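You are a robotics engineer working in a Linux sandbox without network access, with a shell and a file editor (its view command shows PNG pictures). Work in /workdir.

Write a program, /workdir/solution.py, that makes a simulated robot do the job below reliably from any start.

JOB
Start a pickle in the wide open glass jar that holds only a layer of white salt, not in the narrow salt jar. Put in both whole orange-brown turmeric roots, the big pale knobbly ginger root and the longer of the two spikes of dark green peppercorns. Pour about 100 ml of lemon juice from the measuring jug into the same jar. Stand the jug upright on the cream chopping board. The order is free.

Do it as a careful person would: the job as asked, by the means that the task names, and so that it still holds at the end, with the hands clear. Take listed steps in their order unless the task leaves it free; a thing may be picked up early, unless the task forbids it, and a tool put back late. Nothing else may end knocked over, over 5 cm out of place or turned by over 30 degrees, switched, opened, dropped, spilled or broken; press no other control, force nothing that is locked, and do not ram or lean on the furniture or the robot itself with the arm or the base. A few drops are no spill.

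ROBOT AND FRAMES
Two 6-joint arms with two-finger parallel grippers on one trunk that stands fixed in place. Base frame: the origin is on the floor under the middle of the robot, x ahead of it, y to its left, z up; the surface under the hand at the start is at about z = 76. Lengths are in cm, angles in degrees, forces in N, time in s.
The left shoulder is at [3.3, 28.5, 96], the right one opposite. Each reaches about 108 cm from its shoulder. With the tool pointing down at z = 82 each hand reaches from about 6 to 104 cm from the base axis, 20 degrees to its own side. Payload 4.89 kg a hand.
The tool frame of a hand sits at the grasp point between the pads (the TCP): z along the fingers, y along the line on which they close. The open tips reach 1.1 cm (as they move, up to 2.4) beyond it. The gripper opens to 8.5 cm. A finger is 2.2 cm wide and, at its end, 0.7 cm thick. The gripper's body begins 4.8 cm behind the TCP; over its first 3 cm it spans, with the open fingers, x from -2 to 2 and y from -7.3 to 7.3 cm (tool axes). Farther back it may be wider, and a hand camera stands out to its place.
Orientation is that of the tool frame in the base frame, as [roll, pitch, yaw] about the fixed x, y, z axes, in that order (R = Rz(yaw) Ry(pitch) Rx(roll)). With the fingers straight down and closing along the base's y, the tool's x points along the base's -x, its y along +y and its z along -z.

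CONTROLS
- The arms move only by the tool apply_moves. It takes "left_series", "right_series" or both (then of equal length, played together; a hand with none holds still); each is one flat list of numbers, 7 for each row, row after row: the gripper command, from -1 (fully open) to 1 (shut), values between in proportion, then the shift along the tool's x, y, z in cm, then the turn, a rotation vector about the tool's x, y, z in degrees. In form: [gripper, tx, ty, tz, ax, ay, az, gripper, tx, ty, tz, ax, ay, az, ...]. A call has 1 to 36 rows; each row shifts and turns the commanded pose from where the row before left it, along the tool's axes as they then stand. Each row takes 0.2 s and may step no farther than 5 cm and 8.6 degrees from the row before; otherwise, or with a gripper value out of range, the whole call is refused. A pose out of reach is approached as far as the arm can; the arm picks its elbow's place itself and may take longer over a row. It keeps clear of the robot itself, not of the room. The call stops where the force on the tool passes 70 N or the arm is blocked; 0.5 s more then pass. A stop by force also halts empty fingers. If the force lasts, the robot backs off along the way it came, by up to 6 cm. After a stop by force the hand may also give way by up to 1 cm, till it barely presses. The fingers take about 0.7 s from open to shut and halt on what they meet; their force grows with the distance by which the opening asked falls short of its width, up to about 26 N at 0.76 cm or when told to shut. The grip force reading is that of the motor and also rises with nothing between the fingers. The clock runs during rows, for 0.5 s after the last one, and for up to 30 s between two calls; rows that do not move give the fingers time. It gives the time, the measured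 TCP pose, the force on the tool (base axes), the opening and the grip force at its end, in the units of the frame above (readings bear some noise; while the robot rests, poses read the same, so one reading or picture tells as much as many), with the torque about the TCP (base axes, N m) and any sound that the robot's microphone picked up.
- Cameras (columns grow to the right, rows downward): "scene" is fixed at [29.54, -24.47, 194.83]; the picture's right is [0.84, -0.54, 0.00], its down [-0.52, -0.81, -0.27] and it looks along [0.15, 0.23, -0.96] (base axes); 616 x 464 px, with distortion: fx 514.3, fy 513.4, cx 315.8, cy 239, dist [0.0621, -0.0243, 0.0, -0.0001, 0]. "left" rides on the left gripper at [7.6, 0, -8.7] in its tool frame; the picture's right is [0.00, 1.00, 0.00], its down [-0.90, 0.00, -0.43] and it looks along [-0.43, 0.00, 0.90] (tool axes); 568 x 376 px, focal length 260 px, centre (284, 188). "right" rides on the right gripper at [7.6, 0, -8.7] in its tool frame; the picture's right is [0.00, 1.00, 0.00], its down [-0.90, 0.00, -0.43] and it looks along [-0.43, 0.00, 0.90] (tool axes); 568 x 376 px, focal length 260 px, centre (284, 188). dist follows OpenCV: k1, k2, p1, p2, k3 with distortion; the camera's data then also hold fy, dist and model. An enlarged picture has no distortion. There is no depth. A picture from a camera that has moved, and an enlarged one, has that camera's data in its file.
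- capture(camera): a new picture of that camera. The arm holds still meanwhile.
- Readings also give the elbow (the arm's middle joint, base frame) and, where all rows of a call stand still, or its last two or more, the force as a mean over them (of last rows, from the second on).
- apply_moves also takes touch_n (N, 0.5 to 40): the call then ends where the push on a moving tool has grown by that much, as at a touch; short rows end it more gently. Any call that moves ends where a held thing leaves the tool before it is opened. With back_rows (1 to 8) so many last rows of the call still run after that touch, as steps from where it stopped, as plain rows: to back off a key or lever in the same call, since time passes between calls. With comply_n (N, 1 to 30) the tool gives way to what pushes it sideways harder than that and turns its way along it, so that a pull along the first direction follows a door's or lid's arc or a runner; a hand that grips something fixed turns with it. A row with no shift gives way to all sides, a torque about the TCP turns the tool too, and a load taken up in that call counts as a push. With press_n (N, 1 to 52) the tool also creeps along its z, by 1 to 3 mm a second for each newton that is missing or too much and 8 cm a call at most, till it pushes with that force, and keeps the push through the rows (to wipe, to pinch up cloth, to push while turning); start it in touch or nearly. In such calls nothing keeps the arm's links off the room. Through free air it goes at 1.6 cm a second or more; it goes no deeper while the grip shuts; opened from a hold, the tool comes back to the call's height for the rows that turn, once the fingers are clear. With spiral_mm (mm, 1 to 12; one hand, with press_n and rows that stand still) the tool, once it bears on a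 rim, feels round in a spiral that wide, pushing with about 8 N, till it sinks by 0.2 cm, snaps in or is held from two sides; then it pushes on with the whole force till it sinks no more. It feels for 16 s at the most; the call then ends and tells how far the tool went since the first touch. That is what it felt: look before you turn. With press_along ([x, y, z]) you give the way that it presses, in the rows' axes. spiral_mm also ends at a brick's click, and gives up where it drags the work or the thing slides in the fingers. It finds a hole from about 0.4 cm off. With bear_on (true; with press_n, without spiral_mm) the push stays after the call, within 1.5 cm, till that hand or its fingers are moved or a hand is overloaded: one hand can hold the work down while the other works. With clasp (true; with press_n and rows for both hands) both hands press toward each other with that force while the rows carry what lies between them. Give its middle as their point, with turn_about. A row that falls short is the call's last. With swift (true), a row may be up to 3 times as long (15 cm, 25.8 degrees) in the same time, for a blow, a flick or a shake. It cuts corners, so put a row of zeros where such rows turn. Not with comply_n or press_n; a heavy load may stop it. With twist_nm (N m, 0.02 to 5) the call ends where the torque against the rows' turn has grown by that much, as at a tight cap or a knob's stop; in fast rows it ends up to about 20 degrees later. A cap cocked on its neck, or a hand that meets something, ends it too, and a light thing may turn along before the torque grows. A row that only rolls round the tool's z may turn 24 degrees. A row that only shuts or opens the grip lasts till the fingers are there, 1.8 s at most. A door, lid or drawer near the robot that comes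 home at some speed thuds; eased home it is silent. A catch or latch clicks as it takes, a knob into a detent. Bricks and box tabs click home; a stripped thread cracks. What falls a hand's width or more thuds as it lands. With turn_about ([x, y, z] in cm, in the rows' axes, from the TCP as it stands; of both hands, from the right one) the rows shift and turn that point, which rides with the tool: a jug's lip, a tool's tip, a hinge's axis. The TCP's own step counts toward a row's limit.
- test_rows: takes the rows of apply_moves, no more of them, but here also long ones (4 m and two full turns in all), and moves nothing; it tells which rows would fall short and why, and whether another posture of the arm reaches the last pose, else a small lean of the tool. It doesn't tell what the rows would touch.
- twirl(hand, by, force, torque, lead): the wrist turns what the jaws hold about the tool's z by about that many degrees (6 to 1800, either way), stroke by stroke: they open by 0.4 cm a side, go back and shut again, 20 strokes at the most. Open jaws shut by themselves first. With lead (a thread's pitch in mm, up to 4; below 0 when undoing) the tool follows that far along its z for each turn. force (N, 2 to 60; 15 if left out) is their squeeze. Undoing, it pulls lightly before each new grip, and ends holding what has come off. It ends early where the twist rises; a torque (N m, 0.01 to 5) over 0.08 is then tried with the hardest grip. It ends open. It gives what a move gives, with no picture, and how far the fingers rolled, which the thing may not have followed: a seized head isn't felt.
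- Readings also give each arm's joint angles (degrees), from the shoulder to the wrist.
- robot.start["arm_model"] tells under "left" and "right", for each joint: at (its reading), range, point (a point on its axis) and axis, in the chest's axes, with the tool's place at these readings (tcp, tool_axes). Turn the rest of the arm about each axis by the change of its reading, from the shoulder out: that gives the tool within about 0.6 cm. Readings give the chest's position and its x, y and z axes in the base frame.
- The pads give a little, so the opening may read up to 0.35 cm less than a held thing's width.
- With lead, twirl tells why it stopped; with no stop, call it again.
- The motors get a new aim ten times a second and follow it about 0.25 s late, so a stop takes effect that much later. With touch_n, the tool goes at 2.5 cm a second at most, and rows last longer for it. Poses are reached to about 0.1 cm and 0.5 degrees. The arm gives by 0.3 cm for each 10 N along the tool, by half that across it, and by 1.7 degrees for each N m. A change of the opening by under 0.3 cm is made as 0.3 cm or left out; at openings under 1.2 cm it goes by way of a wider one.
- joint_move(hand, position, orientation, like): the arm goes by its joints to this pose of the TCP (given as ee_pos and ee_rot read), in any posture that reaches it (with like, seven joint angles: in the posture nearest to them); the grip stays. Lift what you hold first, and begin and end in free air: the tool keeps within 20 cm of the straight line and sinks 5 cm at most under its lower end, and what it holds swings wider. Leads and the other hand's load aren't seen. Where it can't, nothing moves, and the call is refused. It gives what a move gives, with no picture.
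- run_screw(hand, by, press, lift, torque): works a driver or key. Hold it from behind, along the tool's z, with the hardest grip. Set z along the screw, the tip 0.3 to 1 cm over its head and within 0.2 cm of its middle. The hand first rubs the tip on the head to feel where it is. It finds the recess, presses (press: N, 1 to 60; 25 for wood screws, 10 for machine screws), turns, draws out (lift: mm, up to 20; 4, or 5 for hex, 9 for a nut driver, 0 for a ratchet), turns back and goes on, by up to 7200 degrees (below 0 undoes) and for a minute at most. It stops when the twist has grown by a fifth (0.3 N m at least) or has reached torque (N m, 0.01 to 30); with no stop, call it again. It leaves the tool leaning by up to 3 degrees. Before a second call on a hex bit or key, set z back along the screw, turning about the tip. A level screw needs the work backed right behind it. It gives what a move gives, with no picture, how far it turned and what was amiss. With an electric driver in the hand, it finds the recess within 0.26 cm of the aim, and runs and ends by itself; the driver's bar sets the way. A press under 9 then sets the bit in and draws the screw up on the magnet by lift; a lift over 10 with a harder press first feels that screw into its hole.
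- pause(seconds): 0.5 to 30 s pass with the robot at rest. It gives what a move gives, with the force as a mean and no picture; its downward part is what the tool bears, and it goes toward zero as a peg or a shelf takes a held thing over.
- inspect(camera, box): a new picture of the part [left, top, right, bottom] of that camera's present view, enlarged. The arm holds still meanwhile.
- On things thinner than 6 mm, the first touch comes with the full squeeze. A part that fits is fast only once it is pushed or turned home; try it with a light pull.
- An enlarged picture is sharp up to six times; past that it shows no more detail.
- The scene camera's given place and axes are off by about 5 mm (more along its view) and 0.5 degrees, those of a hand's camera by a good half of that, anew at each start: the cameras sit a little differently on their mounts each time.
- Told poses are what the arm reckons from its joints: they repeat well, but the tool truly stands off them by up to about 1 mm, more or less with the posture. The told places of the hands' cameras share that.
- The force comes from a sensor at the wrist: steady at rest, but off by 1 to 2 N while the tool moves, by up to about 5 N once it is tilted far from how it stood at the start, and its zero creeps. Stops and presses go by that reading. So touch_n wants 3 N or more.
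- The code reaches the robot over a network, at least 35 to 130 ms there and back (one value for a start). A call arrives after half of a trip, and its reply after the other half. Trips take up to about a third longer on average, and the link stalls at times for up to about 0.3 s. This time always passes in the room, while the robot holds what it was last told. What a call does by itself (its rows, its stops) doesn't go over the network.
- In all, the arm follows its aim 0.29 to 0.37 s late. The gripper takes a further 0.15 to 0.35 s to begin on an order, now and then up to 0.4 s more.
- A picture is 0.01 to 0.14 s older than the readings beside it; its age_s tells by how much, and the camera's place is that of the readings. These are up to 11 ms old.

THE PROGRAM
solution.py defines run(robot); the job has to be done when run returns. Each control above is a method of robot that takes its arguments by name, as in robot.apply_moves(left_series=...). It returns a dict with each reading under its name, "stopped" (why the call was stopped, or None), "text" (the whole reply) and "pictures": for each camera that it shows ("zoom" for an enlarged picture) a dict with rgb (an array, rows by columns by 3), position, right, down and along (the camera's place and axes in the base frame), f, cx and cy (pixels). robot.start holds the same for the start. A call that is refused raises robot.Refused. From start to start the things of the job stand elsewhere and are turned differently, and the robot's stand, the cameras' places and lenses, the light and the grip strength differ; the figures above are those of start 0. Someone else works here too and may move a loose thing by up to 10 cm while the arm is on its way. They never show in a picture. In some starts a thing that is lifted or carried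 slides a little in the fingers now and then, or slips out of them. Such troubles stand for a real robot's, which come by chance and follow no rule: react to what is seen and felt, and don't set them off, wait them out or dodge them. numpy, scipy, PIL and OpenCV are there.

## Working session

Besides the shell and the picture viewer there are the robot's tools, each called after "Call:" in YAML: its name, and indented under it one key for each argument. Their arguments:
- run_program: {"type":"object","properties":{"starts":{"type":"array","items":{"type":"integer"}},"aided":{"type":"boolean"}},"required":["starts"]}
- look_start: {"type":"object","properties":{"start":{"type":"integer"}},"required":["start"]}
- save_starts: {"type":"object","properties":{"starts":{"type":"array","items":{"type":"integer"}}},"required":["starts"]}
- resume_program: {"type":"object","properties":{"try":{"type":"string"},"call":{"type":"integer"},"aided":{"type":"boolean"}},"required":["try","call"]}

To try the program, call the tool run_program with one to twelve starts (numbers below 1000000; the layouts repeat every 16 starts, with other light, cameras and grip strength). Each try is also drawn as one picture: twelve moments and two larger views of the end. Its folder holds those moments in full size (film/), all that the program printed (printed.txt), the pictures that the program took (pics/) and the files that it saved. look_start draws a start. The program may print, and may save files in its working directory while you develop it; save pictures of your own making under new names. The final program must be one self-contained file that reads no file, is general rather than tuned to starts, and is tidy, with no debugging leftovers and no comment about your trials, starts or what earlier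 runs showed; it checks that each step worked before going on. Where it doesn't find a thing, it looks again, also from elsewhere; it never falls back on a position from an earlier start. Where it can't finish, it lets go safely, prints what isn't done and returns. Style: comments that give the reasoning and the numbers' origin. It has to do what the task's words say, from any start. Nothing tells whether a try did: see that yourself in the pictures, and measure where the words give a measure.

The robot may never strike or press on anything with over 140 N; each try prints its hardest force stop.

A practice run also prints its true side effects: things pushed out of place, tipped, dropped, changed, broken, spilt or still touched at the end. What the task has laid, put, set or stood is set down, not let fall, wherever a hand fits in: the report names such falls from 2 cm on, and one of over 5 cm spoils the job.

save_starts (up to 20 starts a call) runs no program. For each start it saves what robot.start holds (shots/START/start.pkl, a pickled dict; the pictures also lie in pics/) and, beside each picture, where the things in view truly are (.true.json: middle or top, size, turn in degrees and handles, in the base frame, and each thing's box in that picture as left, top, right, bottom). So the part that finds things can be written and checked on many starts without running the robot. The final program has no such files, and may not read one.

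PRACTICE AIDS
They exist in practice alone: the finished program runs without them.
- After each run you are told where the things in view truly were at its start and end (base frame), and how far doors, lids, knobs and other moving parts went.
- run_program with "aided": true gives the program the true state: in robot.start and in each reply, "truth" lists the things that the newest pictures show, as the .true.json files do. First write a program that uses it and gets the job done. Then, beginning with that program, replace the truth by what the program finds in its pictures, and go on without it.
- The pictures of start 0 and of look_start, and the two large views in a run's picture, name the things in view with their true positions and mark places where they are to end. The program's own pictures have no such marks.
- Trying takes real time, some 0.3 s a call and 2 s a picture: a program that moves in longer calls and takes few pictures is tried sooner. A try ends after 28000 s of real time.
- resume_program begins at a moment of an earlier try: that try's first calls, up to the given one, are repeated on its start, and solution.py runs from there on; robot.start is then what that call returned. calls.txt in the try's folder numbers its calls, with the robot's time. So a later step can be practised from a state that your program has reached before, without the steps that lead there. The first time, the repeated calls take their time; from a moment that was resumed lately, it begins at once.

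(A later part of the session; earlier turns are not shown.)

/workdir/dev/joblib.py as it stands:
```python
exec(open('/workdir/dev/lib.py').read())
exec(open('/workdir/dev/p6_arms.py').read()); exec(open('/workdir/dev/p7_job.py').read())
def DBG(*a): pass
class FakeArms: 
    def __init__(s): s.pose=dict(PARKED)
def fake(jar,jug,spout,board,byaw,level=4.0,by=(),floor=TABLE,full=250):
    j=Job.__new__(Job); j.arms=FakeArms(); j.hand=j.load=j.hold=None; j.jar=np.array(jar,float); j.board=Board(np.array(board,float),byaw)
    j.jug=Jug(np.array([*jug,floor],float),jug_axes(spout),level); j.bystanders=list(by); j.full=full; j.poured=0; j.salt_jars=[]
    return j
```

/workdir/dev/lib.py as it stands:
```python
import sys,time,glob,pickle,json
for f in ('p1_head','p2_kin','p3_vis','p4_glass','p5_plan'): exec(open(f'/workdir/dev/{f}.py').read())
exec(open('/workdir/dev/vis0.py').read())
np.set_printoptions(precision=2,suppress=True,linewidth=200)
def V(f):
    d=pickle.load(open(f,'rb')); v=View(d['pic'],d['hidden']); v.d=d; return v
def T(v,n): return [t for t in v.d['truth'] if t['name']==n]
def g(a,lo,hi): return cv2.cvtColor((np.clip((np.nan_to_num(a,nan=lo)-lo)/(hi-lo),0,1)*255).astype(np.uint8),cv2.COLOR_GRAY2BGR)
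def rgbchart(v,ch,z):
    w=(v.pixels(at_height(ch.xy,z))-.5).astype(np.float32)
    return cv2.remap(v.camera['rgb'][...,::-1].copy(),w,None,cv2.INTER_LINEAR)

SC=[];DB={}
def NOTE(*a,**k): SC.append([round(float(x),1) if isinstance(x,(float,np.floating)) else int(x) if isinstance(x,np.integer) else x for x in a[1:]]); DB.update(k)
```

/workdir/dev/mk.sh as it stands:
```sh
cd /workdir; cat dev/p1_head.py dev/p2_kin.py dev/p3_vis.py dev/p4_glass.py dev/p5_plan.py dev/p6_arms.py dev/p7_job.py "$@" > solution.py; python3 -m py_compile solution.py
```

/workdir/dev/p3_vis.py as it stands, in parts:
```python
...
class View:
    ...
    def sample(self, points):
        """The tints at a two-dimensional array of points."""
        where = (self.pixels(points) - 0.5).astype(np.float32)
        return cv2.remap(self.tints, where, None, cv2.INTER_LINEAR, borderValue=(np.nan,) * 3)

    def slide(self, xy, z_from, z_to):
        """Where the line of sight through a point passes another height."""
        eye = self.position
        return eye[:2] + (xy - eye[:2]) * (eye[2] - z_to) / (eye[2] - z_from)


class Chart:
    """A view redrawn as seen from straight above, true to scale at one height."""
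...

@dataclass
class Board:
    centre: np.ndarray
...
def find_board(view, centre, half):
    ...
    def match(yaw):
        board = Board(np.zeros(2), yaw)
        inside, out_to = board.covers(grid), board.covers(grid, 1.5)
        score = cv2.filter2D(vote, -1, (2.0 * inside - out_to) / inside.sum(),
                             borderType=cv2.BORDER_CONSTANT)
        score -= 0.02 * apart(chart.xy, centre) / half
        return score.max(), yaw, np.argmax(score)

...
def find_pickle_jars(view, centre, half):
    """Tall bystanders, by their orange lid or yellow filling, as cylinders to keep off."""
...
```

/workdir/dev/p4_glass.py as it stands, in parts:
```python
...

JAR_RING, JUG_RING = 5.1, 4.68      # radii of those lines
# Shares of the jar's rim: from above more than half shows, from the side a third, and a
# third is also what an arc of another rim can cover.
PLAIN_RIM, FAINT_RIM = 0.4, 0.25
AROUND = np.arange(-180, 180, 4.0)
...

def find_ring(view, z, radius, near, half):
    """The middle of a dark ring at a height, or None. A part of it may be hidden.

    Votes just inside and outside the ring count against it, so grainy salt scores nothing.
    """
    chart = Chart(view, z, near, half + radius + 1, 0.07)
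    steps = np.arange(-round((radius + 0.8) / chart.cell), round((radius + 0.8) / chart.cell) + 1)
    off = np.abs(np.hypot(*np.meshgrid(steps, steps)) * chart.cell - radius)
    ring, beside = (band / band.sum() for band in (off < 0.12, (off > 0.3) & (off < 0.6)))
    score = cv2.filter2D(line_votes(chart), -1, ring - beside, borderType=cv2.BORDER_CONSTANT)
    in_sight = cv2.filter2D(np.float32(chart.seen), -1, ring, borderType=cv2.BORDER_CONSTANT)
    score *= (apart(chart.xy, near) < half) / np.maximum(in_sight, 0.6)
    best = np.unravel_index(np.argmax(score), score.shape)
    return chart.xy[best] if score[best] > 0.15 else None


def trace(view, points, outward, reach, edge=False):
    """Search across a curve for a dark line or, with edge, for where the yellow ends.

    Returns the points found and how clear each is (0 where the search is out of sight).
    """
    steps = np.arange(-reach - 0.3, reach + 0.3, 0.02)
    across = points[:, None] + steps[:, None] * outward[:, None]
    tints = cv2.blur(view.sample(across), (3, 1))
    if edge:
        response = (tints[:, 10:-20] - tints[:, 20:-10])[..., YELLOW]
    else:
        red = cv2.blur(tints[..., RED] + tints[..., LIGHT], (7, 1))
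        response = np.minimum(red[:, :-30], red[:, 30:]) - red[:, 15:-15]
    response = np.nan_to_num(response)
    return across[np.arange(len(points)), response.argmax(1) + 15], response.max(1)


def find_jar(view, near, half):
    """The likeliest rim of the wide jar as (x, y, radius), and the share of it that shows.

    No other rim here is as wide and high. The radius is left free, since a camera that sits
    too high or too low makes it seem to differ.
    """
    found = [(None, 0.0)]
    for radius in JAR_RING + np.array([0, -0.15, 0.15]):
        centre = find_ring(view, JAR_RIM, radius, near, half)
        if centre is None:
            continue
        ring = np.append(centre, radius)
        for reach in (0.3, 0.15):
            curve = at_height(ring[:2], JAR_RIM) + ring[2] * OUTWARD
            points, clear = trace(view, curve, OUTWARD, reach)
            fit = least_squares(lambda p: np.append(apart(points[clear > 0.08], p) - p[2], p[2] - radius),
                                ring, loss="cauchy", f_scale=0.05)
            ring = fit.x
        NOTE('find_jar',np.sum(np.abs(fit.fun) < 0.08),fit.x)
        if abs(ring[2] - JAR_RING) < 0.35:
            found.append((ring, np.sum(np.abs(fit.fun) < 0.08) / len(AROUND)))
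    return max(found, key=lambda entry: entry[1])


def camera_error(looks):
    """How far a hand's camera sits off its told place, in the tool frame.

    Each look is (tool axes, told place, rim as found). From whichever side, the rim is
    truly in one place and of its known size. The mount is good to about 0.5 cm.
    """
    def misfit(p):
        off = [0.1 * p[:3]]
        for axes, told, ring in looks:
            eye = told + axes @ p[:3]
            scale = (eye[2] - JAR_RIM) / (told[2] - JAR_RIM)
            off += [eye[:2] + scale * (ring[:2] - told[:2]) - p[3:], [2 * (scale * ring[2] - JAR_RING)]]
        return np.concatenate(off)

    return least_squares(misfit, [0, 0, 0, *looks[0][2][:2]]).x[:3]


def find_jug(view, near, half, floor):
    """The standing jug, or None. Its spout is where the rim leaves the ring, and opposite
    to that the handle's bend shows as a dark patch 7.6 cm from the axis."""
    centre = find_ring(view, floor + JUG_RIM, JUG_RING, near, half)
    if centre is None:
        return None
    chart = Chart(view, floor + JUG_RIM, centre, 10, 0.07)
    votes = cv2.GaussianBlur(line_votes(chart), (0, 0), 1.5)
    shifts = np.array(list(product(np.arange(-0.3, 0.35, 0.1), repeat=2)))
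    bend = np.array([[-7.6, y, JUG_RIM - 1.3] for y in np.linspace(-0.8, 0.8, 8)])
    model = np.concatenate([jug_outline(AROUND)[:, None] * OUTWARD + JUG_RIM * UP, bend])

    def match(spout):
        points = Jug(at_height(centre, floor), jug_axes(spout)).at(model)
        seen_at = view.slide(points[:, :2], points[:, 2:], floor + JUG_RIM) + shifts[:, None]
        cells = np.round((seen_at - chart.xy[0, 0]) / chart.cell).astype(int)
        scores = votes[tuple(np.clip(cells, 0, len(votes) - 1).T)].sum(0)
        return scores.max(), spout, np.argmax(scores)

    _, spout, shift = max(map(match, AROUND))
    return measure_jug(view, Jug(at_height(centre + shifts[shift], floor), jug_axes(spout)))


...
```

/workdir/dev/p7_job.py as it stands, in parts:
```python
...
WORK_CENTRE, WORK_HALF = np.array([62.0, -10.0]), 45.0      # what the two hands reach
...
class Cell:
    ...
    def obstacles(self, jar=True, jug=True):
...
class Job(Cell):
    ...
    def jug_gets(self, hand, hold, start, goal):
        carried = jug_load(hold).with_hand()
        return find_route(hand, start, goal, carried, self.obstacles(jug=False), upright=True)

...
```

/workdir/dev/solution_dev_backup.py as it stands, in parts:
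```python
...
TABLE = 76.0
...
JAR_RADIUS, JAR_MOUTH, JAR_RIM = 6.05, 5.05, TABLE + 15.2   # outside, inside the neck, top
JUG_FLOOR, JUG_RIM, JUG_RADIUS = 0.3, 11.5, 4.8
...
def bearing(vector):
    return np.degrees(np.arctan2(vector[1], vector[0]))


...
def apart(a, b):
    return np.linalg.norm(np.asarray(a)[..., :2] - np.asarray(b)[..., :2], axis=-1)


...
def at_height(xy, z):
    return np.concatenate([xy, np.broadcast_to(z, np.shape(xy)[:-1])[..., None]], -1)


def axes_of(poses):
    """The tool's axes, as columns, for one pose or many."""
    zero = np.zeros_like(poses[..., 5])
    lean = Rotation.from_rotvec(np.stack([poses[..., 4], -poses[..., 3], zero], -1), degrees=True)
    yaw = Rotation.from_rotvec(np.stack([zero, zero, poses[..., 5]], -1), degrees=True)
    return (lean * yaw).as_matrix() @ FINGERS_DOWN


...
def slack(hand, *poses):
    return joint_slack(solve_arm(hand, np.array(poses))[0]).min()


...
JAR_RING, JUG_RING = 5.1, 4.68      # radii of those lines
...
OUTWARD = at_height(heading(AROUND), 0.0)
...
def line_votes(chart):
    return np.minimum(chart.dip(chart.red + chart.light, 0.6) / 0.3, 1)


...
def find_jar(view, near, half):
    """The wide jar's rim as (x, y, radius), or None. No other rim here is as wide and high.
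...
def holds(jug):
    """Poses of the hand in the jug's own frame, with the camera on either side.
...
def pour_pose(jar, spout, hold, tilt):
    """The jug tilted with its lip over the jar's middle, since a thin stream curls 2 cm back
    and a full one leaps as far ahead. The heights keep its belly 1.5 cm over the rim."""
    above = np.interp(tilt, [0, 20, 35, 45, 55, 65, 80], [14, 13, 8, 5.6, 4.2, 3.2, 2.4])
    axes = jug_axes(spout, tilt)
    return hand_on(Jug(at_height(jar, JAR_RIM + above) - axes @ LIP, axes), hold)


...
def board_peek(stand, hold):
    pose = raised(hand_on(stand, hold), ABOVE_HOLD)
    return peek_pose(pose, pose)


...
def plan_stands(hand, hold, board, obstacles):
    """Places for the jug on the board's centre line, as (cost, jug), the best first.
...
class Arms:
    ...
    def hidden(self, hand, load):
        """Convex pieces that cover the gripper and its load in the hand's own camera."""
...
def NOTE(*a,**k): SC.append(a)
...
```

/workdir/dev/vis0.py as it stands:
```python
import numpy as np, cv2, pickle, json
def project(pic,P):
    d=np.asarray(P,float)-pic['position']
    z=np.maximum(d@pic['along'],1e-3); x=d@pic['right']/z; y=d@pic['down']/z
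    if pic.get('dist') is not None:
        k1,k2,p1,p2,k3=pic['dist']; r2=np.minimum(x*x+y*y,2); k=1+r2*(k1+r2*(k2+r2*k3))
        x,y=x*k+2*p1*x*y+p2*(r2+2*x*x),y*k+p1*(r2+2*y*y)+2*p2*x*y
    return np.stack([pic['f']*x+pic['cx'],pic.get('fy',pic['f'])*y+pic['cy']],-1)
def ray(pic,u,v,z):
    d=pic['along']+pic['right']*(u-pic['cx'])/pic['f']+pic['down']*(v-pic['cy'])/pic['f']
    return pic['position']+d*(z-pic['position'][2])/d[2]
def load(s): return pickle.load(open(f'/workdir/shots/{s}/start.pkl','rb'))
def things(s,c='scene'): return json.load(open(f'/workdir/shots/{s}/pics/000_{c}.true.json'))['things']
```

View /tmp/m.png

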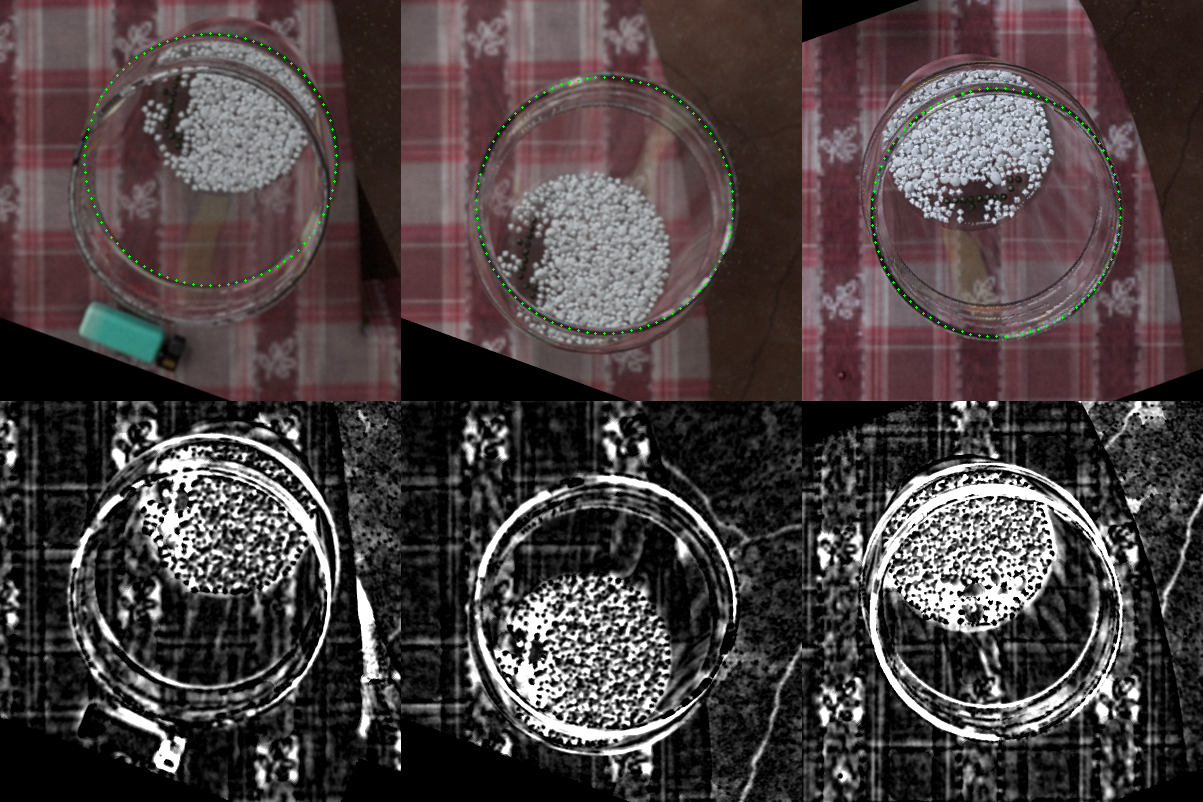

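```bash
cd /workdir && cat > /tmp/a.py <<'EOF'
exec(open('/workdir/dev/lib.py').read())
import os,random
out=pickle.load(open('dev/ringstat.pkl','rb'))
a=[o for o in out if o[1]<9 and o[4] is not None and o[4]<0.6 and o[3]>0.5 and o[5]>400]; random.seed(0); random.shuffle(a)
Z=np.arange(9.6,14.6,0.1); R=np.arange(5.0,6.5,0.05); S=np.zeros((len(Z),len(R)))
for o in a[:120]:
    v=V(o[0]); p=v.d['pose']; j=np.array(T(V(sorted(glob.glob(os.path.dirname(o[0])+'/v001*'))[0]),'wide jar')[0]['centre'][:2])
    ring,sh=find_jar(v,j,3); 
    if ring is None: continue
    ch=Chart(v,JAR_RIM,ring,9,0.05); votes=line_votes(ch)
    for i,z in enumerate(Z):
        pts=ring[:2]+(R*ring[2]/JAR_RING)[:,None,None]*OUTWARD[None,:,:2]
        xy=v.slide(pts,TABLE+z,JAR_RIM); c=np.clip(np.round((xy-ch.xy[0,0])/ch.cell).astype(int),0,len(votes)-1)
        S[i]+=votes[c[...,0],c[...,1]].mean(1)
S/=120
i,k=np.unravel_index(np.argmax(S[:30]),S[:30].shape); print(Z[i],R[k],S[i,k],np.median(S))
cv2.imwrite('/tmp/m.png',cv2.resize(g(S,0.2,0.7),None,fx=12,fy=10,interpolation=0))
for i in range(8,22,1): print(round(Z[i],1),R[S[i].argmax()].round(2),S[i].max().round(2))
EOF
python3 /tmp/a.py
```

```text
10.799999999999995 5.9999999999999964 0.5992145523428917 0.361958525578181
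10.4 6.0 0.5
10.5 6.0 0.53
10.6 6.0 0.56
10.7 6.0 0.59
10.8 6.0 0.6
10.9 6.0 0.59
11.0 5.95 0.57
11.1 6.0 0.55
11.2 6.0 0.55
11.3 6.0 0.55
11.4 6.0 0.55
11.5 6.0 0.56
11.6 6.0 0.57
11.7 6.0 0.58
```

```bash
cd /workdir && cp dev/p4_glass.py /tmp/p4_old.py && python3 - <<'EOF'
s=open('dev/p4_glass.py').read()
old=s[s.index('def find_ring('):s.index('def trace(')]
new='''def find_rings(view, rings, near, half):
    """The common axis of some dark rings (height, radius), or None. Parts may be hidden.

    Votes just inside and outside a ring count against it, so grainy salt scores nothing.
    """
    score = 0.0
    for z, radius in rings:
        chart = Chart(view, z, near, half + 7, 0.07)
        steps = np.arange(-100, 101) * chart.cell
        off = np.abs(np.hypot(*np.meshgrid(steps, steps)) - radius)
        ring, beside = (band / band.sum() for band in (off < 0.12, (off > 0.3) & (off < 0.6)))
        votes = correlate(line_votes(chart), ring - beside)
        score += votes / np.maximum(correlate(chart.seen, ring), 0.6) / len(rings)
    score *= apart(chart.xy, near) < half
    best = np.unravel_index(np.argmax(score), score.shape)
    return chart.xy[best] if score[best] > 0.15 else None


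'''
s=s.replace(old,new)
s=s.replace('''    for radius in JAR_RING + np.array([0, -0.15, 0.15]):
        centre = find_ring(view, JAR_RIM, radius, near, half)
''','''    for scale in (1.0, 0.97, 1.03):
        radius, shoulder = scale * JAR_RING, scale * SHOULDER_RING
        centre = find_rings(view, [(JAR_RIM, radius), (JAR_SHOULDER, shoulder)], near, half)
''')
s=s.replace("centre = find_ring(view, floor + JUG_RIM, JUG_RING, near, half)","centre = find_rings(view, [(floor + JUG_RIM, JUG_RING)], near, half)")
s=s.replace('''JAR_RING, JUG_RING = 5.1, 4.68      # radii of those lines
''','''JAR_RING, JUG_RING = 5.1, 4.68      # radii of those lines
JAR_SHOULDER, SHOULDER_RING = TABLE + 10.8, 6.0     # a like line, where the jar begins to narrow
''')
s=s.replace('''    No other rim here is as wide and high. The radius is left free, since a camera that sits
    too high or too low makes it seem to differ.
''','''    No other rim here is as wide and high, but from a hand's camera the jar's own shoulder
    looks just as wide, so the two are sought together. The radius is left free, since a
    camera that sits too high or too low makes it seem to differ.
''')
open('dev/p4_glass.py','w').write(s)
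s=open('dev/p3_vis.py').read()
s=s.replace('''@dataclass
class Board:''','''def correlate(values, kernel):
    return cv2.filter2D(np.float32(values), -1, kernel, borderType=cv2.BORDER_CONSTANT)


@dataclass
class Board:''')
s=s.replace('''        score = cv2.filter2D(vote, -1, (2.0 * inside - out_to) / inside.sum(),
                             borderType=cv2.BORDER_CONSTANT)
''','''        score = correlate(vote, (2.0 * inside - out_to) / inside.sum())
''')
open('dev/p3_vis.py','w').write(s)
EOF
cat > dev/ringstat.py <<'EOF'
exec(open('/workdir/dev/lib.py').read())
import random,os
K=int(sys.argv[1])
fs=sorted(glob.glob('/workdir/runs/01[5-9]_*/v*.pkl')+glob.glob('/workdir/runs/02[5-9]_*/v*.pkl'))[K::2]
out=[]; jarpos={}
for f in fs:
    run=os.path.dirname(f)
    if run not in jarpos:
        st=int(run.split('start')[1])%16; j=json.load(open(f'/workdir/shots/{st}/pics/000_scene.true.json')) if os.path.exists(f'/workdir/shots/{st}/pics/000_scene.true.json') else None
        j=j['things'] if isinstance(j,dict) and 'things' in j else j
        jarpos[run]=np.array([t for t in j if t['name']=='wide jar'][0]['centre'][:2])
    j=jarpos[run]; d=pickle.load(open(f,'rb'))
    if d['camera']=='scene': continue
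    p=d['pose']; z=axes_of(p)[:,2]; aim=p[:2]+z[:2]*(JAR_RIM-p[2])/z[2]
    if p[2]<JAR_RIM+2 or (apart(aim,j)>14 and hash(f)%3): continue
    v=V(f); ring,share=find_jar(v,aim,12)
    out.append((f,apart(aim,j),p[2]-JAR_RIM,share,None if ring is None else apart(ring,j),v.camera['f'],v.d['loaded']))
pickle.dump(out,open(f'/tmp/ringstat{K}.pkl','wb'))
EOF
cat > dev/ringshow.py <<'EOF'
import pickle,numpy as np
out=pickle.load(open('/tmp/ringstat0.pkl','rb'))+pickle.load(open('/tmp/ringstat1.pkl','rb'))
a=[o for o in out if o[4] is not None and o[4]>0.9]
print(len(out),'false:',len(a),sorted([(round(float(o[3]),2),o[0][14:31],round(float(o[4]),1),round(float(o[1]),1)) for o in a])[::-1][:8])
print('false>0.25',sum(o[3]>.25 for o in a))
for lo,hi in ((0,2),(2,5),(5,8),(8,11.5)):
    b=[o for o in out if lo<=o[1]<hi]
    print(lo,hi,len(b),'true shares',np.round(np.percentile([o[3] if o[4] is not None and o[4]<0.9 else 0 for o in b],[0,1,5,25,50,100]),2))
print([(o[0][14:31],round(float(o[3]),2),o[4] and round(float(o[4]),1),round(o[5]),o[6]) for o in out if o[1]<5 and o[3]<0.45])
EOF
ls shots/0 shots/0/pics; head -c 300 shots/0/pics/*scene.true.json
```

```text
shots/0:
pics
start.pkl

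shots/0/pics:
000_left.json
000_left.png
000_left.true.json
000_right.json
000_right.png
000_right.true.json
000_scene.json
000_scene.png
000_scene.true.json
{"time_s": 0.0, "things": [{"name": "turmeric root", "centre": [25.2, -8.9, 76.8], "size": [3.6, 5.2, 1.7], "yaw": 32.0, "tilt": 1, "foot_top_z": [75.9, 77.7], "box": [254, 326, 272, 344]}, {"name": "wide jar", "centre": [61.4, 14.3, 83.6], "size": [12.1, 12.1, 15.2], "yaw": 82.0, "tilt": 0, "foot_t
```

```bash
cd /workdir && (timeout 570 python3 dev/ringstat.py 0 & timeout 570 python3 dev/ringstat.py 1; wait); python3 dev/ringshow.py
```

```text
1388 false: 36 [(0.32, '019_start43/v065_', 36.4, 36.4), (0.31, '019_start43/v064_', 36.4, 36.4), (0.3, '015_start28/v036_', 34.3, 34.2), (0.29, '026_start60/v039_', 33.8, 34.0), (0.29, '026_start56/v031_', 36.8, 36.3), (0.29, '025_start47/v069_', 34.3, 34.6), (0.28, '026_start61/v030_', 39.2, 39.5), (0.28, '026_start56/v035_', 37.3, 37.0)]
false>0.25 18
0 2 619 true shares [0.   0.45 0.56 0.67 0.73 0.97]
2 5 27 true shares [0.26 0.29 0.4  0.53 0.68 0.87]
5 8 140 true shares [0.24 0.34 0.44 0.53 0.66 0.92]
8 11.5 115 true shares [0.   0.   0.01 0.31 0.33 0.84]
[('019_start40/v040_', 0.42, 0.1, 385, True), ('019_start43/v011_', 0.44, 0.1, 481, True), ('025_start53/v029_', 0.26, 0.1, 260, True), ('026_start57/v010_', 0.44, 0.2, 487, True), ('026_start59/v002_', 0.43, 0.2, 491, False), ('026_start59/v022_', 0.37, 0.8, 497, True), ('026_start61/v002_', 0.19, 2.0, 488, False), ('025_start53/v028_', 0.39, 0.3, 511, True), ('025_start53/v040_', 0.42, 0.3, 509, True), ('026_start59/v023_', 0.29, 0.4, 260, True), ('026_start61/v003_', 0.11, 1.8, 495, False)]
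```

```bash
cd /workdir && cat > /tmp/a.py <<'EOF'
exec(open('/workdir/dev/lib.py').read())
ims=[]
for f,c in (('runs/026_start61/v002*',(60.1,17)),('runs/026_start61/v003*',(60.1,17)),('runs/026_start59/v022*',(65.5,26.5)),('runs/025_start53/v028*',(67.2,20.9))):
    v=V(glob.glob(f)[0]); c=np.array(c); SC.clear()
    ring,sh=find_jar(v,c,12); print(f,ring,sh,v.position,SC)
    ch=Chart(v,JAR_RIM,c,7.5,0.05); im=rgbchart(v,ch,JAR_RIM); im2=g(line_votes(ch),0,1)
    for q in (ring[:2]+ring[2]*OUTWARD[:,:2]-ch.xy[0,0])/ch.cell: cv2.circle(im,(int(q[1]),int(q[0])),1,(0,255,0),-1)
    ims.append(np.vstack([im,im2]))
cv2.imwrite('/tmp/m.png',np.hstack(ims))
EOF
python3 /tmp/a.py
```

```text
runs/026_start61/v002* [62.03 16.88  5.03] 0.18888888888888888 [ 52.87  17.31 112.85] [[16, array([61.59, 16.95,  5.03])], [17, array([62.03, 16.88,  5.03])]]
runs/026_start61/v003* [61.74 17.67  5.11] 0.1111111111111111 [ 53.17  14.49 112.87] [[10, array([61.74, 17.67,  5.11])]]
runs/026_start59/v022* [66.11 26.96  5.18] 0.3888888888888889 [ 58.81  22.83 113.21] [[35, array([66.11, 26.96,  5.18])], [30, array([65.91, 27.22,  4.87])], [18, array([67.32, 27.77,  5.21])]]
runs/025_start53/v028* [67.04 21.1   4.85] 0.35555555555555557 [ 59.2   14.27 113.82] [[30, array([67.43, 21.11,  5.15])], [32, array([67.04, 21.1 ,  4.85])], [27, array([67.48, 21.14,  5.2 ])]]
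```

View /tmp/m.png

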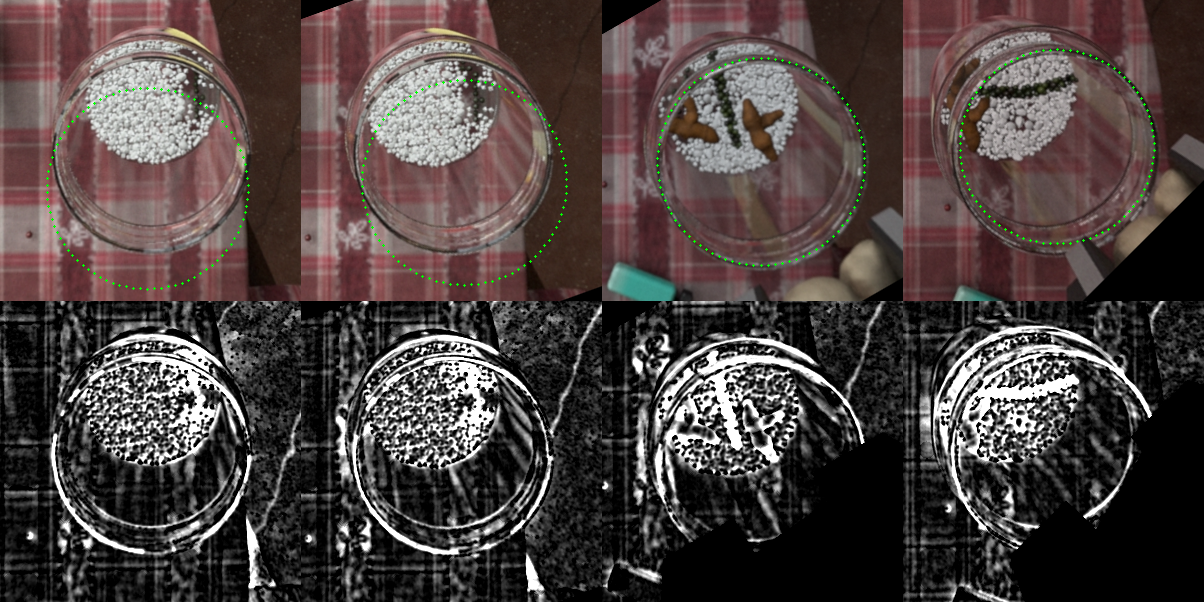

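```bash
cd /workdir && python3 - <<'EOF'
s=open('dev/p4_glass.py').read()
old=s[s.index('def find_rings('):s.index('def trace(')]
new='''def find_rings(view, rings, near, half, scales=(1.0,)):
    """The common axis of some dark rings (height, radius) and the scale at which they fit
    best, or None. Parts of them may be hidden.

    Votes just inside and outside a ring count against it, so grainy salt scores nothing.
    """
    scores = 0.0
    for z, radius in rings:
        chart = Chart(view, z, near, half + 7, 0.07)
        steps = np.arange(-100, 101) * chart.cell
        off = np.abs(np.hypot(*np.meshgrid(steps, steps)) - radius * np.c_[scales][:, :, None].T.reshape(-1, 1, 1))
        on, beside = (band / band.sum((1, 2), keepdims=True)
                      for band in (off < 0.12, (off > 0.3) & (off < 0.6)))
        votes, in_sight = line_votes(chart), np.maximum(correlate(chart.seen, on.mean(0)), 0.6)
        scores += np.array([correlate(votes, kernel) for kernel in on - beside]) / in_sight
    scores *= (apart(chart.xy, near) < half) / len(rings)
    scale, row, column = np.unravel_index(np.argmax(scores), scores.shape)
    NOTE('rings',scores.max(),scales[scale])
    return (chart.xy[row, column], scales[scale]) if scores.max() > 0.15 else None


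'''.replace("np.c_[scales][:, :, None].T.reshape(-1, 1, 1)","np.reshape(scales, (-1, 1, 1))")
s=s.replace(old,new)
old=s[s.index('    found = [(None, 0.0)]'):s.index('def camera_error')]
new='''    rings = [(JAR_RIM, JAR_RING), (JAR_SHOULDER, SHOULDER_RING)]
    found = find_rings(view, rings, near, half, np.linspace(0.94, 1.06, 9))
    if found is None:
        return None, 0.0
    ring = first = np.append(found[0], found[1] * JAR_RING)

    def misfit(p, points):
        return np.append(apart(points, p) - p[2], p[2] - first[2])

    for reach in (0.3, 0.15):
        curve = at_height(ring[:2], JAR_RIM) + ring[2] * OUTWARD
        points, clear = trace(view, curve, OUTWARD, reach)
        fit = least_squares(misfit, ring, args=(points[clear > 0.08],), loss="cauchy", f_scale=0.05)
        ring = fit.x
    in_sight = max(np.isfinite(view.sample(curve[None])).mean(), 0.7)
    NOTE('find_jar',np.sum(np.abs(fit.fun) < 0.08),fit.x,in_sight)
    return ring, np.sum(np.abs(fit.fun) < 0.08) / len(AROUND) / in_sight


'''
s=s.replace(old,new)
s=s.replace('''    centre = find_rings(view, [(floor + JUG_RIM, JUG_RING)], near, half)
    if centre is None:
        return None
''','''    found = find_rings(view, [(floor + JUG_RIM, JUG_RING)], near, half)
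    if found is None:
        return None
    centre = found[0]
''')
open('dev/p4_glass.py','w').write(s)
EOF
(timeout 570 python3 dev/ringstat.py 0 & timeout 570 python3 dev/ringstat.py 1; wait); python3 dev/ringshow.py
```

```text
1400 false: 58 [(0.41, '017_start20/v003_', 60.5, 51.7), (0.32, '019_start43/v065_', 36.4, 36.4), (0.32, '018_start37/v012_', 25.8, 25.1), (0.3, '026_start61/v035_', 39.4, 39.5), (0.3, '015_start28/v036_', 34.3, 34.2), (0.3, '015_start13/v040_', 39.2, 39.1), (0.29, '019_start40/v035_', 25.2, 25.1), (0.29, '017_start31/v024_', 26.1, 26.7)]
false>0.25 29
0 2 619 true shares [0.   0.51 0.6  0.71 0.79 0.97]
2 5 27 true shares [0.32 0.34 0.44 0.61 0.67 0.87]
5 8 140 true shares [0.2  0.36 0.46 0.57 0.69 0.93]
8 11.5 115 true shares [0.   0.   0.16 0.33 0.41 0.89]
[('025_start53/v029_', 0.32, 0.4, 260, True), ('026_start59/v002_', 0.41, 0.2, 491, False), ('026_start59/v004_', 0.21, 0.8, 497, False), ('015_start20/v025_', 0.16, 1.0, 486, False), ('026_start59/v023_', 0.38, 0.4, 260, True)]
```

```bash
cd /workdir && cat > /tmp/a.py <<'EOF'
exec(open('/workdir/dev/lib.py').read())
ims=[]
for f in ('runs/026_start59/v004*','runs/015_start20/v025*','runs/026_start59/v002*','runs/017_start20/v003*'):
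    v=V(glob.glob(f)[0]); p=v.d['pose']; z=axes_of(p)[:,2]; c=p[:2]+z[:2]*(JAR_RIM-p[2])/z[2]; SC.clear()
    ring,sh=find_jar(v,c,12); print(f,ring,sh,v.position,SC)
    ch=Chart(v,JAR_RIM,ring,7.5,0.05); im=rgbchart(v,ch,JAR_RIM); im2=g(line_votes(ch),0,1)
    for q in (ring[:2]+ring[2]*OUTWARD[:,:2]-ch.xy[0,0])/ch.cell: cv2.circle(im,(int(q[1]),int(q[0])),1,(0,255,0),-1)
    ims.append(np.vstack([im,im2]))
cv2.imwrite('/tmp/m.png',np.hstack(ims))
EOF
python3 /tmp/a.py
```

```text
runs/026_start59/v004* [64.81 26.89  5.12] 0.2111111111111111 [ 70.94  24.25 112.94] [[0.3, 1.0], [19, array([64.81, 26.89,  5.12]), 1.0]]
runs/015_start20/v025* [72.45 11.03  5.08] 0.15555555555555556 [ 70.35  18.52 113.7 ] [[0.2, 1.0], [14, array([72.45, 11.03,  5.08]), 1.0]]
runs/026_start59/v002* [65.4  26.38  5.15] 0.4111111111111111 [ 55.77  28.7  112.91] [[0.3, 1.0], [37, array([65.4 , 26.38,  5.15]), 1.0]]
runs/017_start20/v003* [ 15.5  -10.04   4.53] 0.4126984126984127 [ 18.92 -12.8  112.91] [[0.2, 0.9], [26, array([ 15.5 , -10.04,   4.53]), 0.7]]
```

View /tmp/m.png

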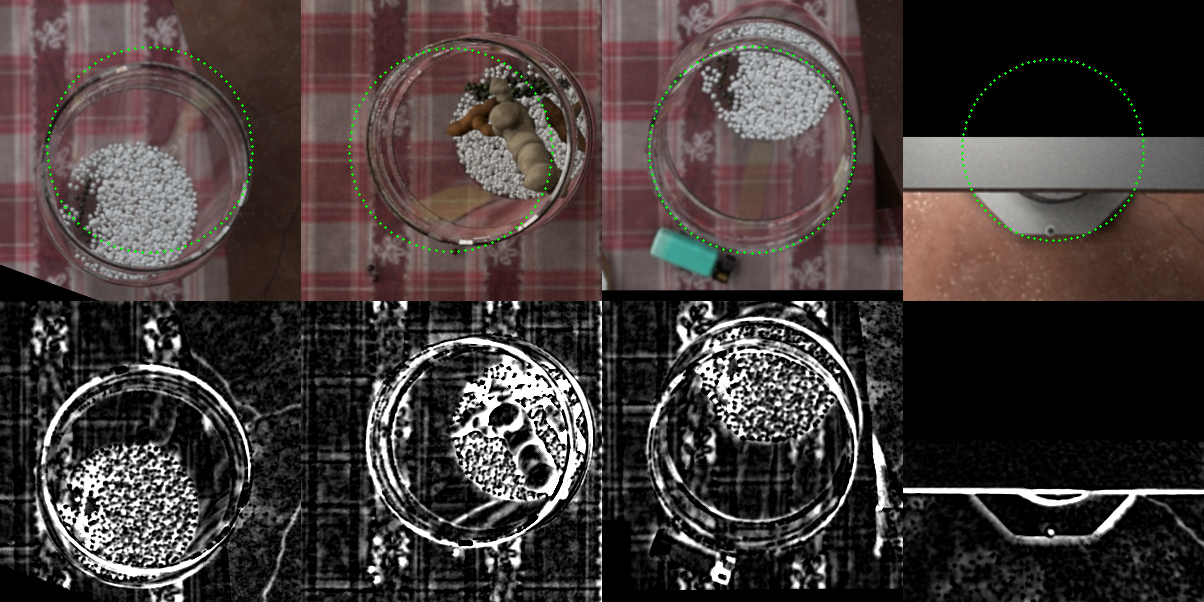

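```bash
cd /workdir && python3 - <<'EOF'
s=open('dev/p4_glass.py').read()
s=s.replace('''"""The common axis of some dark rings (height, radius) and the scale at which they fit
    best, or None.''','''"""The common axis of some dark rings (height, radius, weight) and the scale at which
    they fit best, or None.''')
s=s.replace("for z, radius in rings:","for z, radius, weight in rings:")
s=s.replace("scores += np.array([correlate(votes, kernel) for kernel in on - beside]) / in_sight","scores += weight / in_sight * [correlate(votes, kernel) for kernel in on - beside]")
s=s.replace("scores *= (apart(chart.xy, near) < half) / len(rings)","scores *= apart(chart.xy, near) < half")
s=s.replace("[(JAR_RIM, JAR_RING), (JAR_SHOULDER, SHOULDER_RING)]","[(JAR_RIM, JAR_RING, 2 / 3), (JAR_SHOULDER, SHOULDER_RING, 1 / 3)]")
s=s.replace("[(floor + JUG_RIM, JUG_RING)]","[(floor + JUG_RIM, JUG_RING, 1.0)]")
s=s.replace('''    in_sight = max(np.isfinite(view.sample(curve[None])).mean(), 0.7)
''','''    if abs(ring[2] - JAR_RING) > 0.35:
        return None, 0.0
    in_sight = max(np.isfinite(view.sample(curve[None])).mean(), 0.7)
''')
open('dev/p4_glass.py','w').write(s)
EOF
(timeout 570 python3 dev/ringstat.py 0 & timeout 570 python3 dev/ringstat.py 1; wait); python3 dev/ringshow.py
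```

```text
1394 false: 78 [(0.59, '025_start51/v029_', 1.9, 8.4), (0.33, '025_start47/v044_', 27.7, 26.8), (0.33, '019_start47/v364_', 50.9, 43.8), (0.33, '019_start47/v046_', 50.4, 43.1), (0.32, '026_start60/v040_', 33.0, 33.8), (0.32, '026_start56/v042_', 36.7, 36.8), (0.32, '019_start47/v075_', 50.5, 43.3), (0.32, '018_start39/v017_', 21.9, 21.3)]
false>0.25 46
0 2 619 true shares [0.41 0.52 0.6  0.71 0.79 0.97]
2 5 27 true shares [0.41 0.41 0.44 0.61 0.67 0.87]
5 8 140 true shares [0.33 0.41 0.48 0.59 0.7  0.95]
8 11.5 115 true shares [0.   0.   0.   0.32 0.41 0.89]
[('025_start53/v029_', 0.41, 0.3, 260, True), ('026_start59/v002_', 0.41, 0.2, 491, False), ('026_start59/v023_', 0.41, 0.4, 260, True)]
```

```bash
cd /workdir && sed -i 's/PLAIN_RIM, FAINT_RIM = 0.4, 0.25/PLAIN_RIM, FAINT_RIM = 0.38, 0.25/' dev/p4_glass.py && cat > /tmp/a.py <<'EOF'
exec(open('/workdir/dev/joblib.py').read())
out=pickle.load(open('/tmp/ringstat0.pkl','rb'))+pickle.load(open('/tmp/ringstat1.pkl','rb'))
print(np.percentile([o[4] for o in out if o[1]<4 and o[3]>.38],[50,90,99,100]))
v=V(glob.glob('runs/026_start62/v001*')[0]); by=find_pickle_jars(v,WORK_CENTRE,WORK_HALF)
j=fake((60,21.6),(38.6,5),-158,(85,-12.75),-1,4.9,by,TABLE,244)
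hold=holds(j.jug)[0]; start=pour_pose(j.jar,-180,hold,0); print(start)
for c,s in plan_stands('left',hold,j.board,j.obstacles(jug=False))[:14]:
    goal=board_peek(s,hold); print(round(c,1),s.foot[:2],round(bearing(s.axes[:,0])),goal,slack('left',goal),j.jug_gets('left',hold,start,goal) is not None)
d=pickle.load(open(sorted(glob.glob('runs/026_start62/v*sight-bring_over_board*'))[0],'rb')); print(d['pose'])
EOF
python3 /tmp/a.py; grep -h -A3 "] set" runs/026*/log.txt | grep -E "  jug" | awk 'NR%2==1' | cut -c1-60;  grep -h "] board" runs/026*/log.txt | cut -c1-140
```

```text
[0.12 0.37 0.74 0.81]
[ 71.85  21.6  102.8   -3.5   -0.   -90.  ]
0 [ 82.  -12.7] -45 [81.82 -4.04 93.9   2.47 -2.47 45.  ] 20.318162167916725 True
0 [ 82.  -12.7] -30 [79.59 -4.38 93.9   3.03 -1.75 60.  ] 28.95448806919992 True
0 [ 82.  -12.7] -15 [77.52 -5.28 93.9   3.38 -0.91 75.  ] 33.70796713298211 True
0 [ 82.  -12.7] 0 [75.75 -6.7  93.9   3.5   0.   90.  ] 35.4410811060762 True
3.0 [ 80.5  -12.67] -45 [80.32 -4.01 93.9   2.47 -2.47 45.  ] 26.83310112310373 True
3.0 [ 80.5  -12.67] -30 [78.09 -4.35 93.9   3.03 -1.75 60.  ] 34.12090482719745 True
3.0 [ 80.5  -12.67] -15 [76.02 -5.26 93.9   3.38 -0.91 75.  ] 38.288642282154335 True
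3.0 [ 80.5  -12.67] 0 [74.25 -6.67 93.9   3.5   0.   90.  ] 39.775762380854445 True
4.2 [ 80.5  -12.67] 15 [ 72.91  -8.49  93.9    3.38   0.91 105.  ] 36.50825671134217 True
6 [ 79.   -12.65] -60 [81.07 -4.23 93.9   1.75 -3.03 30.  ] 22.38600895327038 True
6 [ 79.   -12.65] -45 [78.82 -3.98 93.9   2.47 -2.47 45.  ] 32.30394478473302 True
6 [ 79.   -12.65] -30 [76.59 -4.32 93.9   3.03 -1.75 60.  ] 38.712642510760624 True
6 [ 79.   -12.65] -15 [74.52 -5.23 93.9   3.38 -0.91 75.  ] 42.445616854407945 True
6 [ 79.   -12.65] 0 [72.75 -6.65 93.9   3.5   0.   90.  ] 43.735975814680586 True
[302]   jug [91.72 10.74 76.8 ] -26.06 158.05
[374]   jug [92.41 10.95 76.8 ] -30.34 152.11
[444]   jug [92.33 10.91 76.8 ] -30.13 146.95
[343]   jug [83.41 -7.75 76.8 ] -71.56 181.48
[412]   jug [82.85 -7.68 76.8 ] -46.84 181.34
[480]   jug [83.1  -7.57 76.8 ] -50.08 168.92
[332]   jug [ 82.5  -23.24  76.8 ] -178.63 164.85
[407]   jug [ 83.47 -22.65  76.8 ] 177.96 143.47
[584]   jug [78.13 -6.76 76.8 ] -74.02 177.58
[650]   jug [77.39 -6.33 76.8 ] -84.13 154.99
[329]   jug [78.85 -7.94 76.8 ] -64.6 191.24
[401]   jug [77.96 -7.3  76.8 ] -76.37 181.09
[464]   jug [77.92 -7.5  76.8 ] -68.82 168.05
[338]   jug [ 78.44 -17.16  76.8 ] -42.33 255.16
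[423]   jug [ 78.08 -17.61  76.8 ] -45.55 238.82
[345]   jug [ 81.65 -13.62  76.8 ] -97.8 154.45
[313]   jug [ 79.85 -18.01  76.8 ] -58.64 136.16
[292]   jug [ 77.92 -12.25  76.8 ] -47.52 173.28
[357]   jug [ 78.06 -12.33  76.8 ] -60.25 156.0
[316]   jug [92.66 11.06 76.8 ] -32.48 142.68
[282] board (Board(centre=array([94.75, 12.75]), yaw=42), array([94.75, 12.75])) [92.09 10.92 76.8 ] []
[356] board (Board(centre=array([94.75, 12.75]), yaw=41), array([94.75, 12.75])) [92.52 10.74 76.8 ] []
[426] board (Board(centre=array([94.75, 12.75]), yaw=42), array([94.75, 12.75])) [92.49 10.78 76.8 ] []
[326] board (Board(centre=array([86., -8.]), yaw=176), array([86., -8.])) [83.  -7.9 76.8] []
[394] board (Board(centre=array([86.25, -8.  ]), yaw=177), array([86.25, -8.  ])) [83.01 -7.79 76.8 ] []
[463] board (Board(centre=array([86.25, -8.  ]), yaw=176), array([86.25, -8.  ])) [83.25 -7.84 76.8 ] []
[314] board (Board(centre=array([ 86.25, -22.75]), yaw=-2), array([ 86.25, -22.75])) [ 83.25 -22.7   76.8 ] []
[388] board (Board(centre=array([ 86.25, -23.  ]), yaw=-1), array([ 86.25, -23.  ])) [ 83.25 -22.65  76.8 ] []
[565] board None [77.  -6.7 76.8] []
[632] board None [77.  -6.7 76.8] []
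[312] board (Board(centre=array([81.  , -7.75]), yaw=177), array([81.  , -7.75])) [78.   -7.25 76.8 ] []
[383] board (Board(centre=array([81.  , -7.75]), yaw=-2), array([81.  , -7.75])) [78.   -7.59 76.8 ] []
[448] board (Board(centre=array([81.  , -7.75]), yaw=-2), array([81.  , -7.75])) [78.   -7.65 76.8 ] []
[313] board (Board(centre=array([ 81.25, -17.75]), yaw=177), array([ 81.25, -17.75])) [ 78.25 -17.75  76.8 ] []
[396] board (Board(centre=array([ 81.25, -17.75]), yaw=177), array([ 81.25, -17.75])) [ 78.25 -17.59  76.8 ] []
[320] board (Board(centre=array([ 86., -13.]), yaw=176), array([ 86., -13.])) [ 82.  -12.7  76.8] []
[290] board (Board(centre=array([ 86., -18.]), yaw=176), array([ 86., -18.])) [ 80.25 -18.    76.8 ] []
[274] board (Board(centre=array([ 81.25, -12.75]), yaw=177), array([ 81.25, -12.75])) [ 78.5  -12.95  76.8 ] []
[339] board (Board(centre=array([ 81.25, -12.75]), yaw=177), array([ 81.25, -12.75])) [ 78.25 -12.59  76.8 ] []
[299] board (Board(centre=array([94.75, 13.  ]), yaw=42), array([94.75, 13.  ])) [92.56 10.7  76.8 ] []Traceback (most recent call last):
  File "/tmp/a.py", line 9, in <module>
    d=pickle.load(open(sorted(glob.glob('runs/026_start62/v*sight-bring_over_board*'))[0],'rb')); print(d['pose'])
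                       ~~~~~~~~~~~~~~~~~~~~~~~~~~~~~~~~~~~~~~~~~~~~~~~~~~~~~~~~~~~~~~~^^^
IndexError: list index out of range
```

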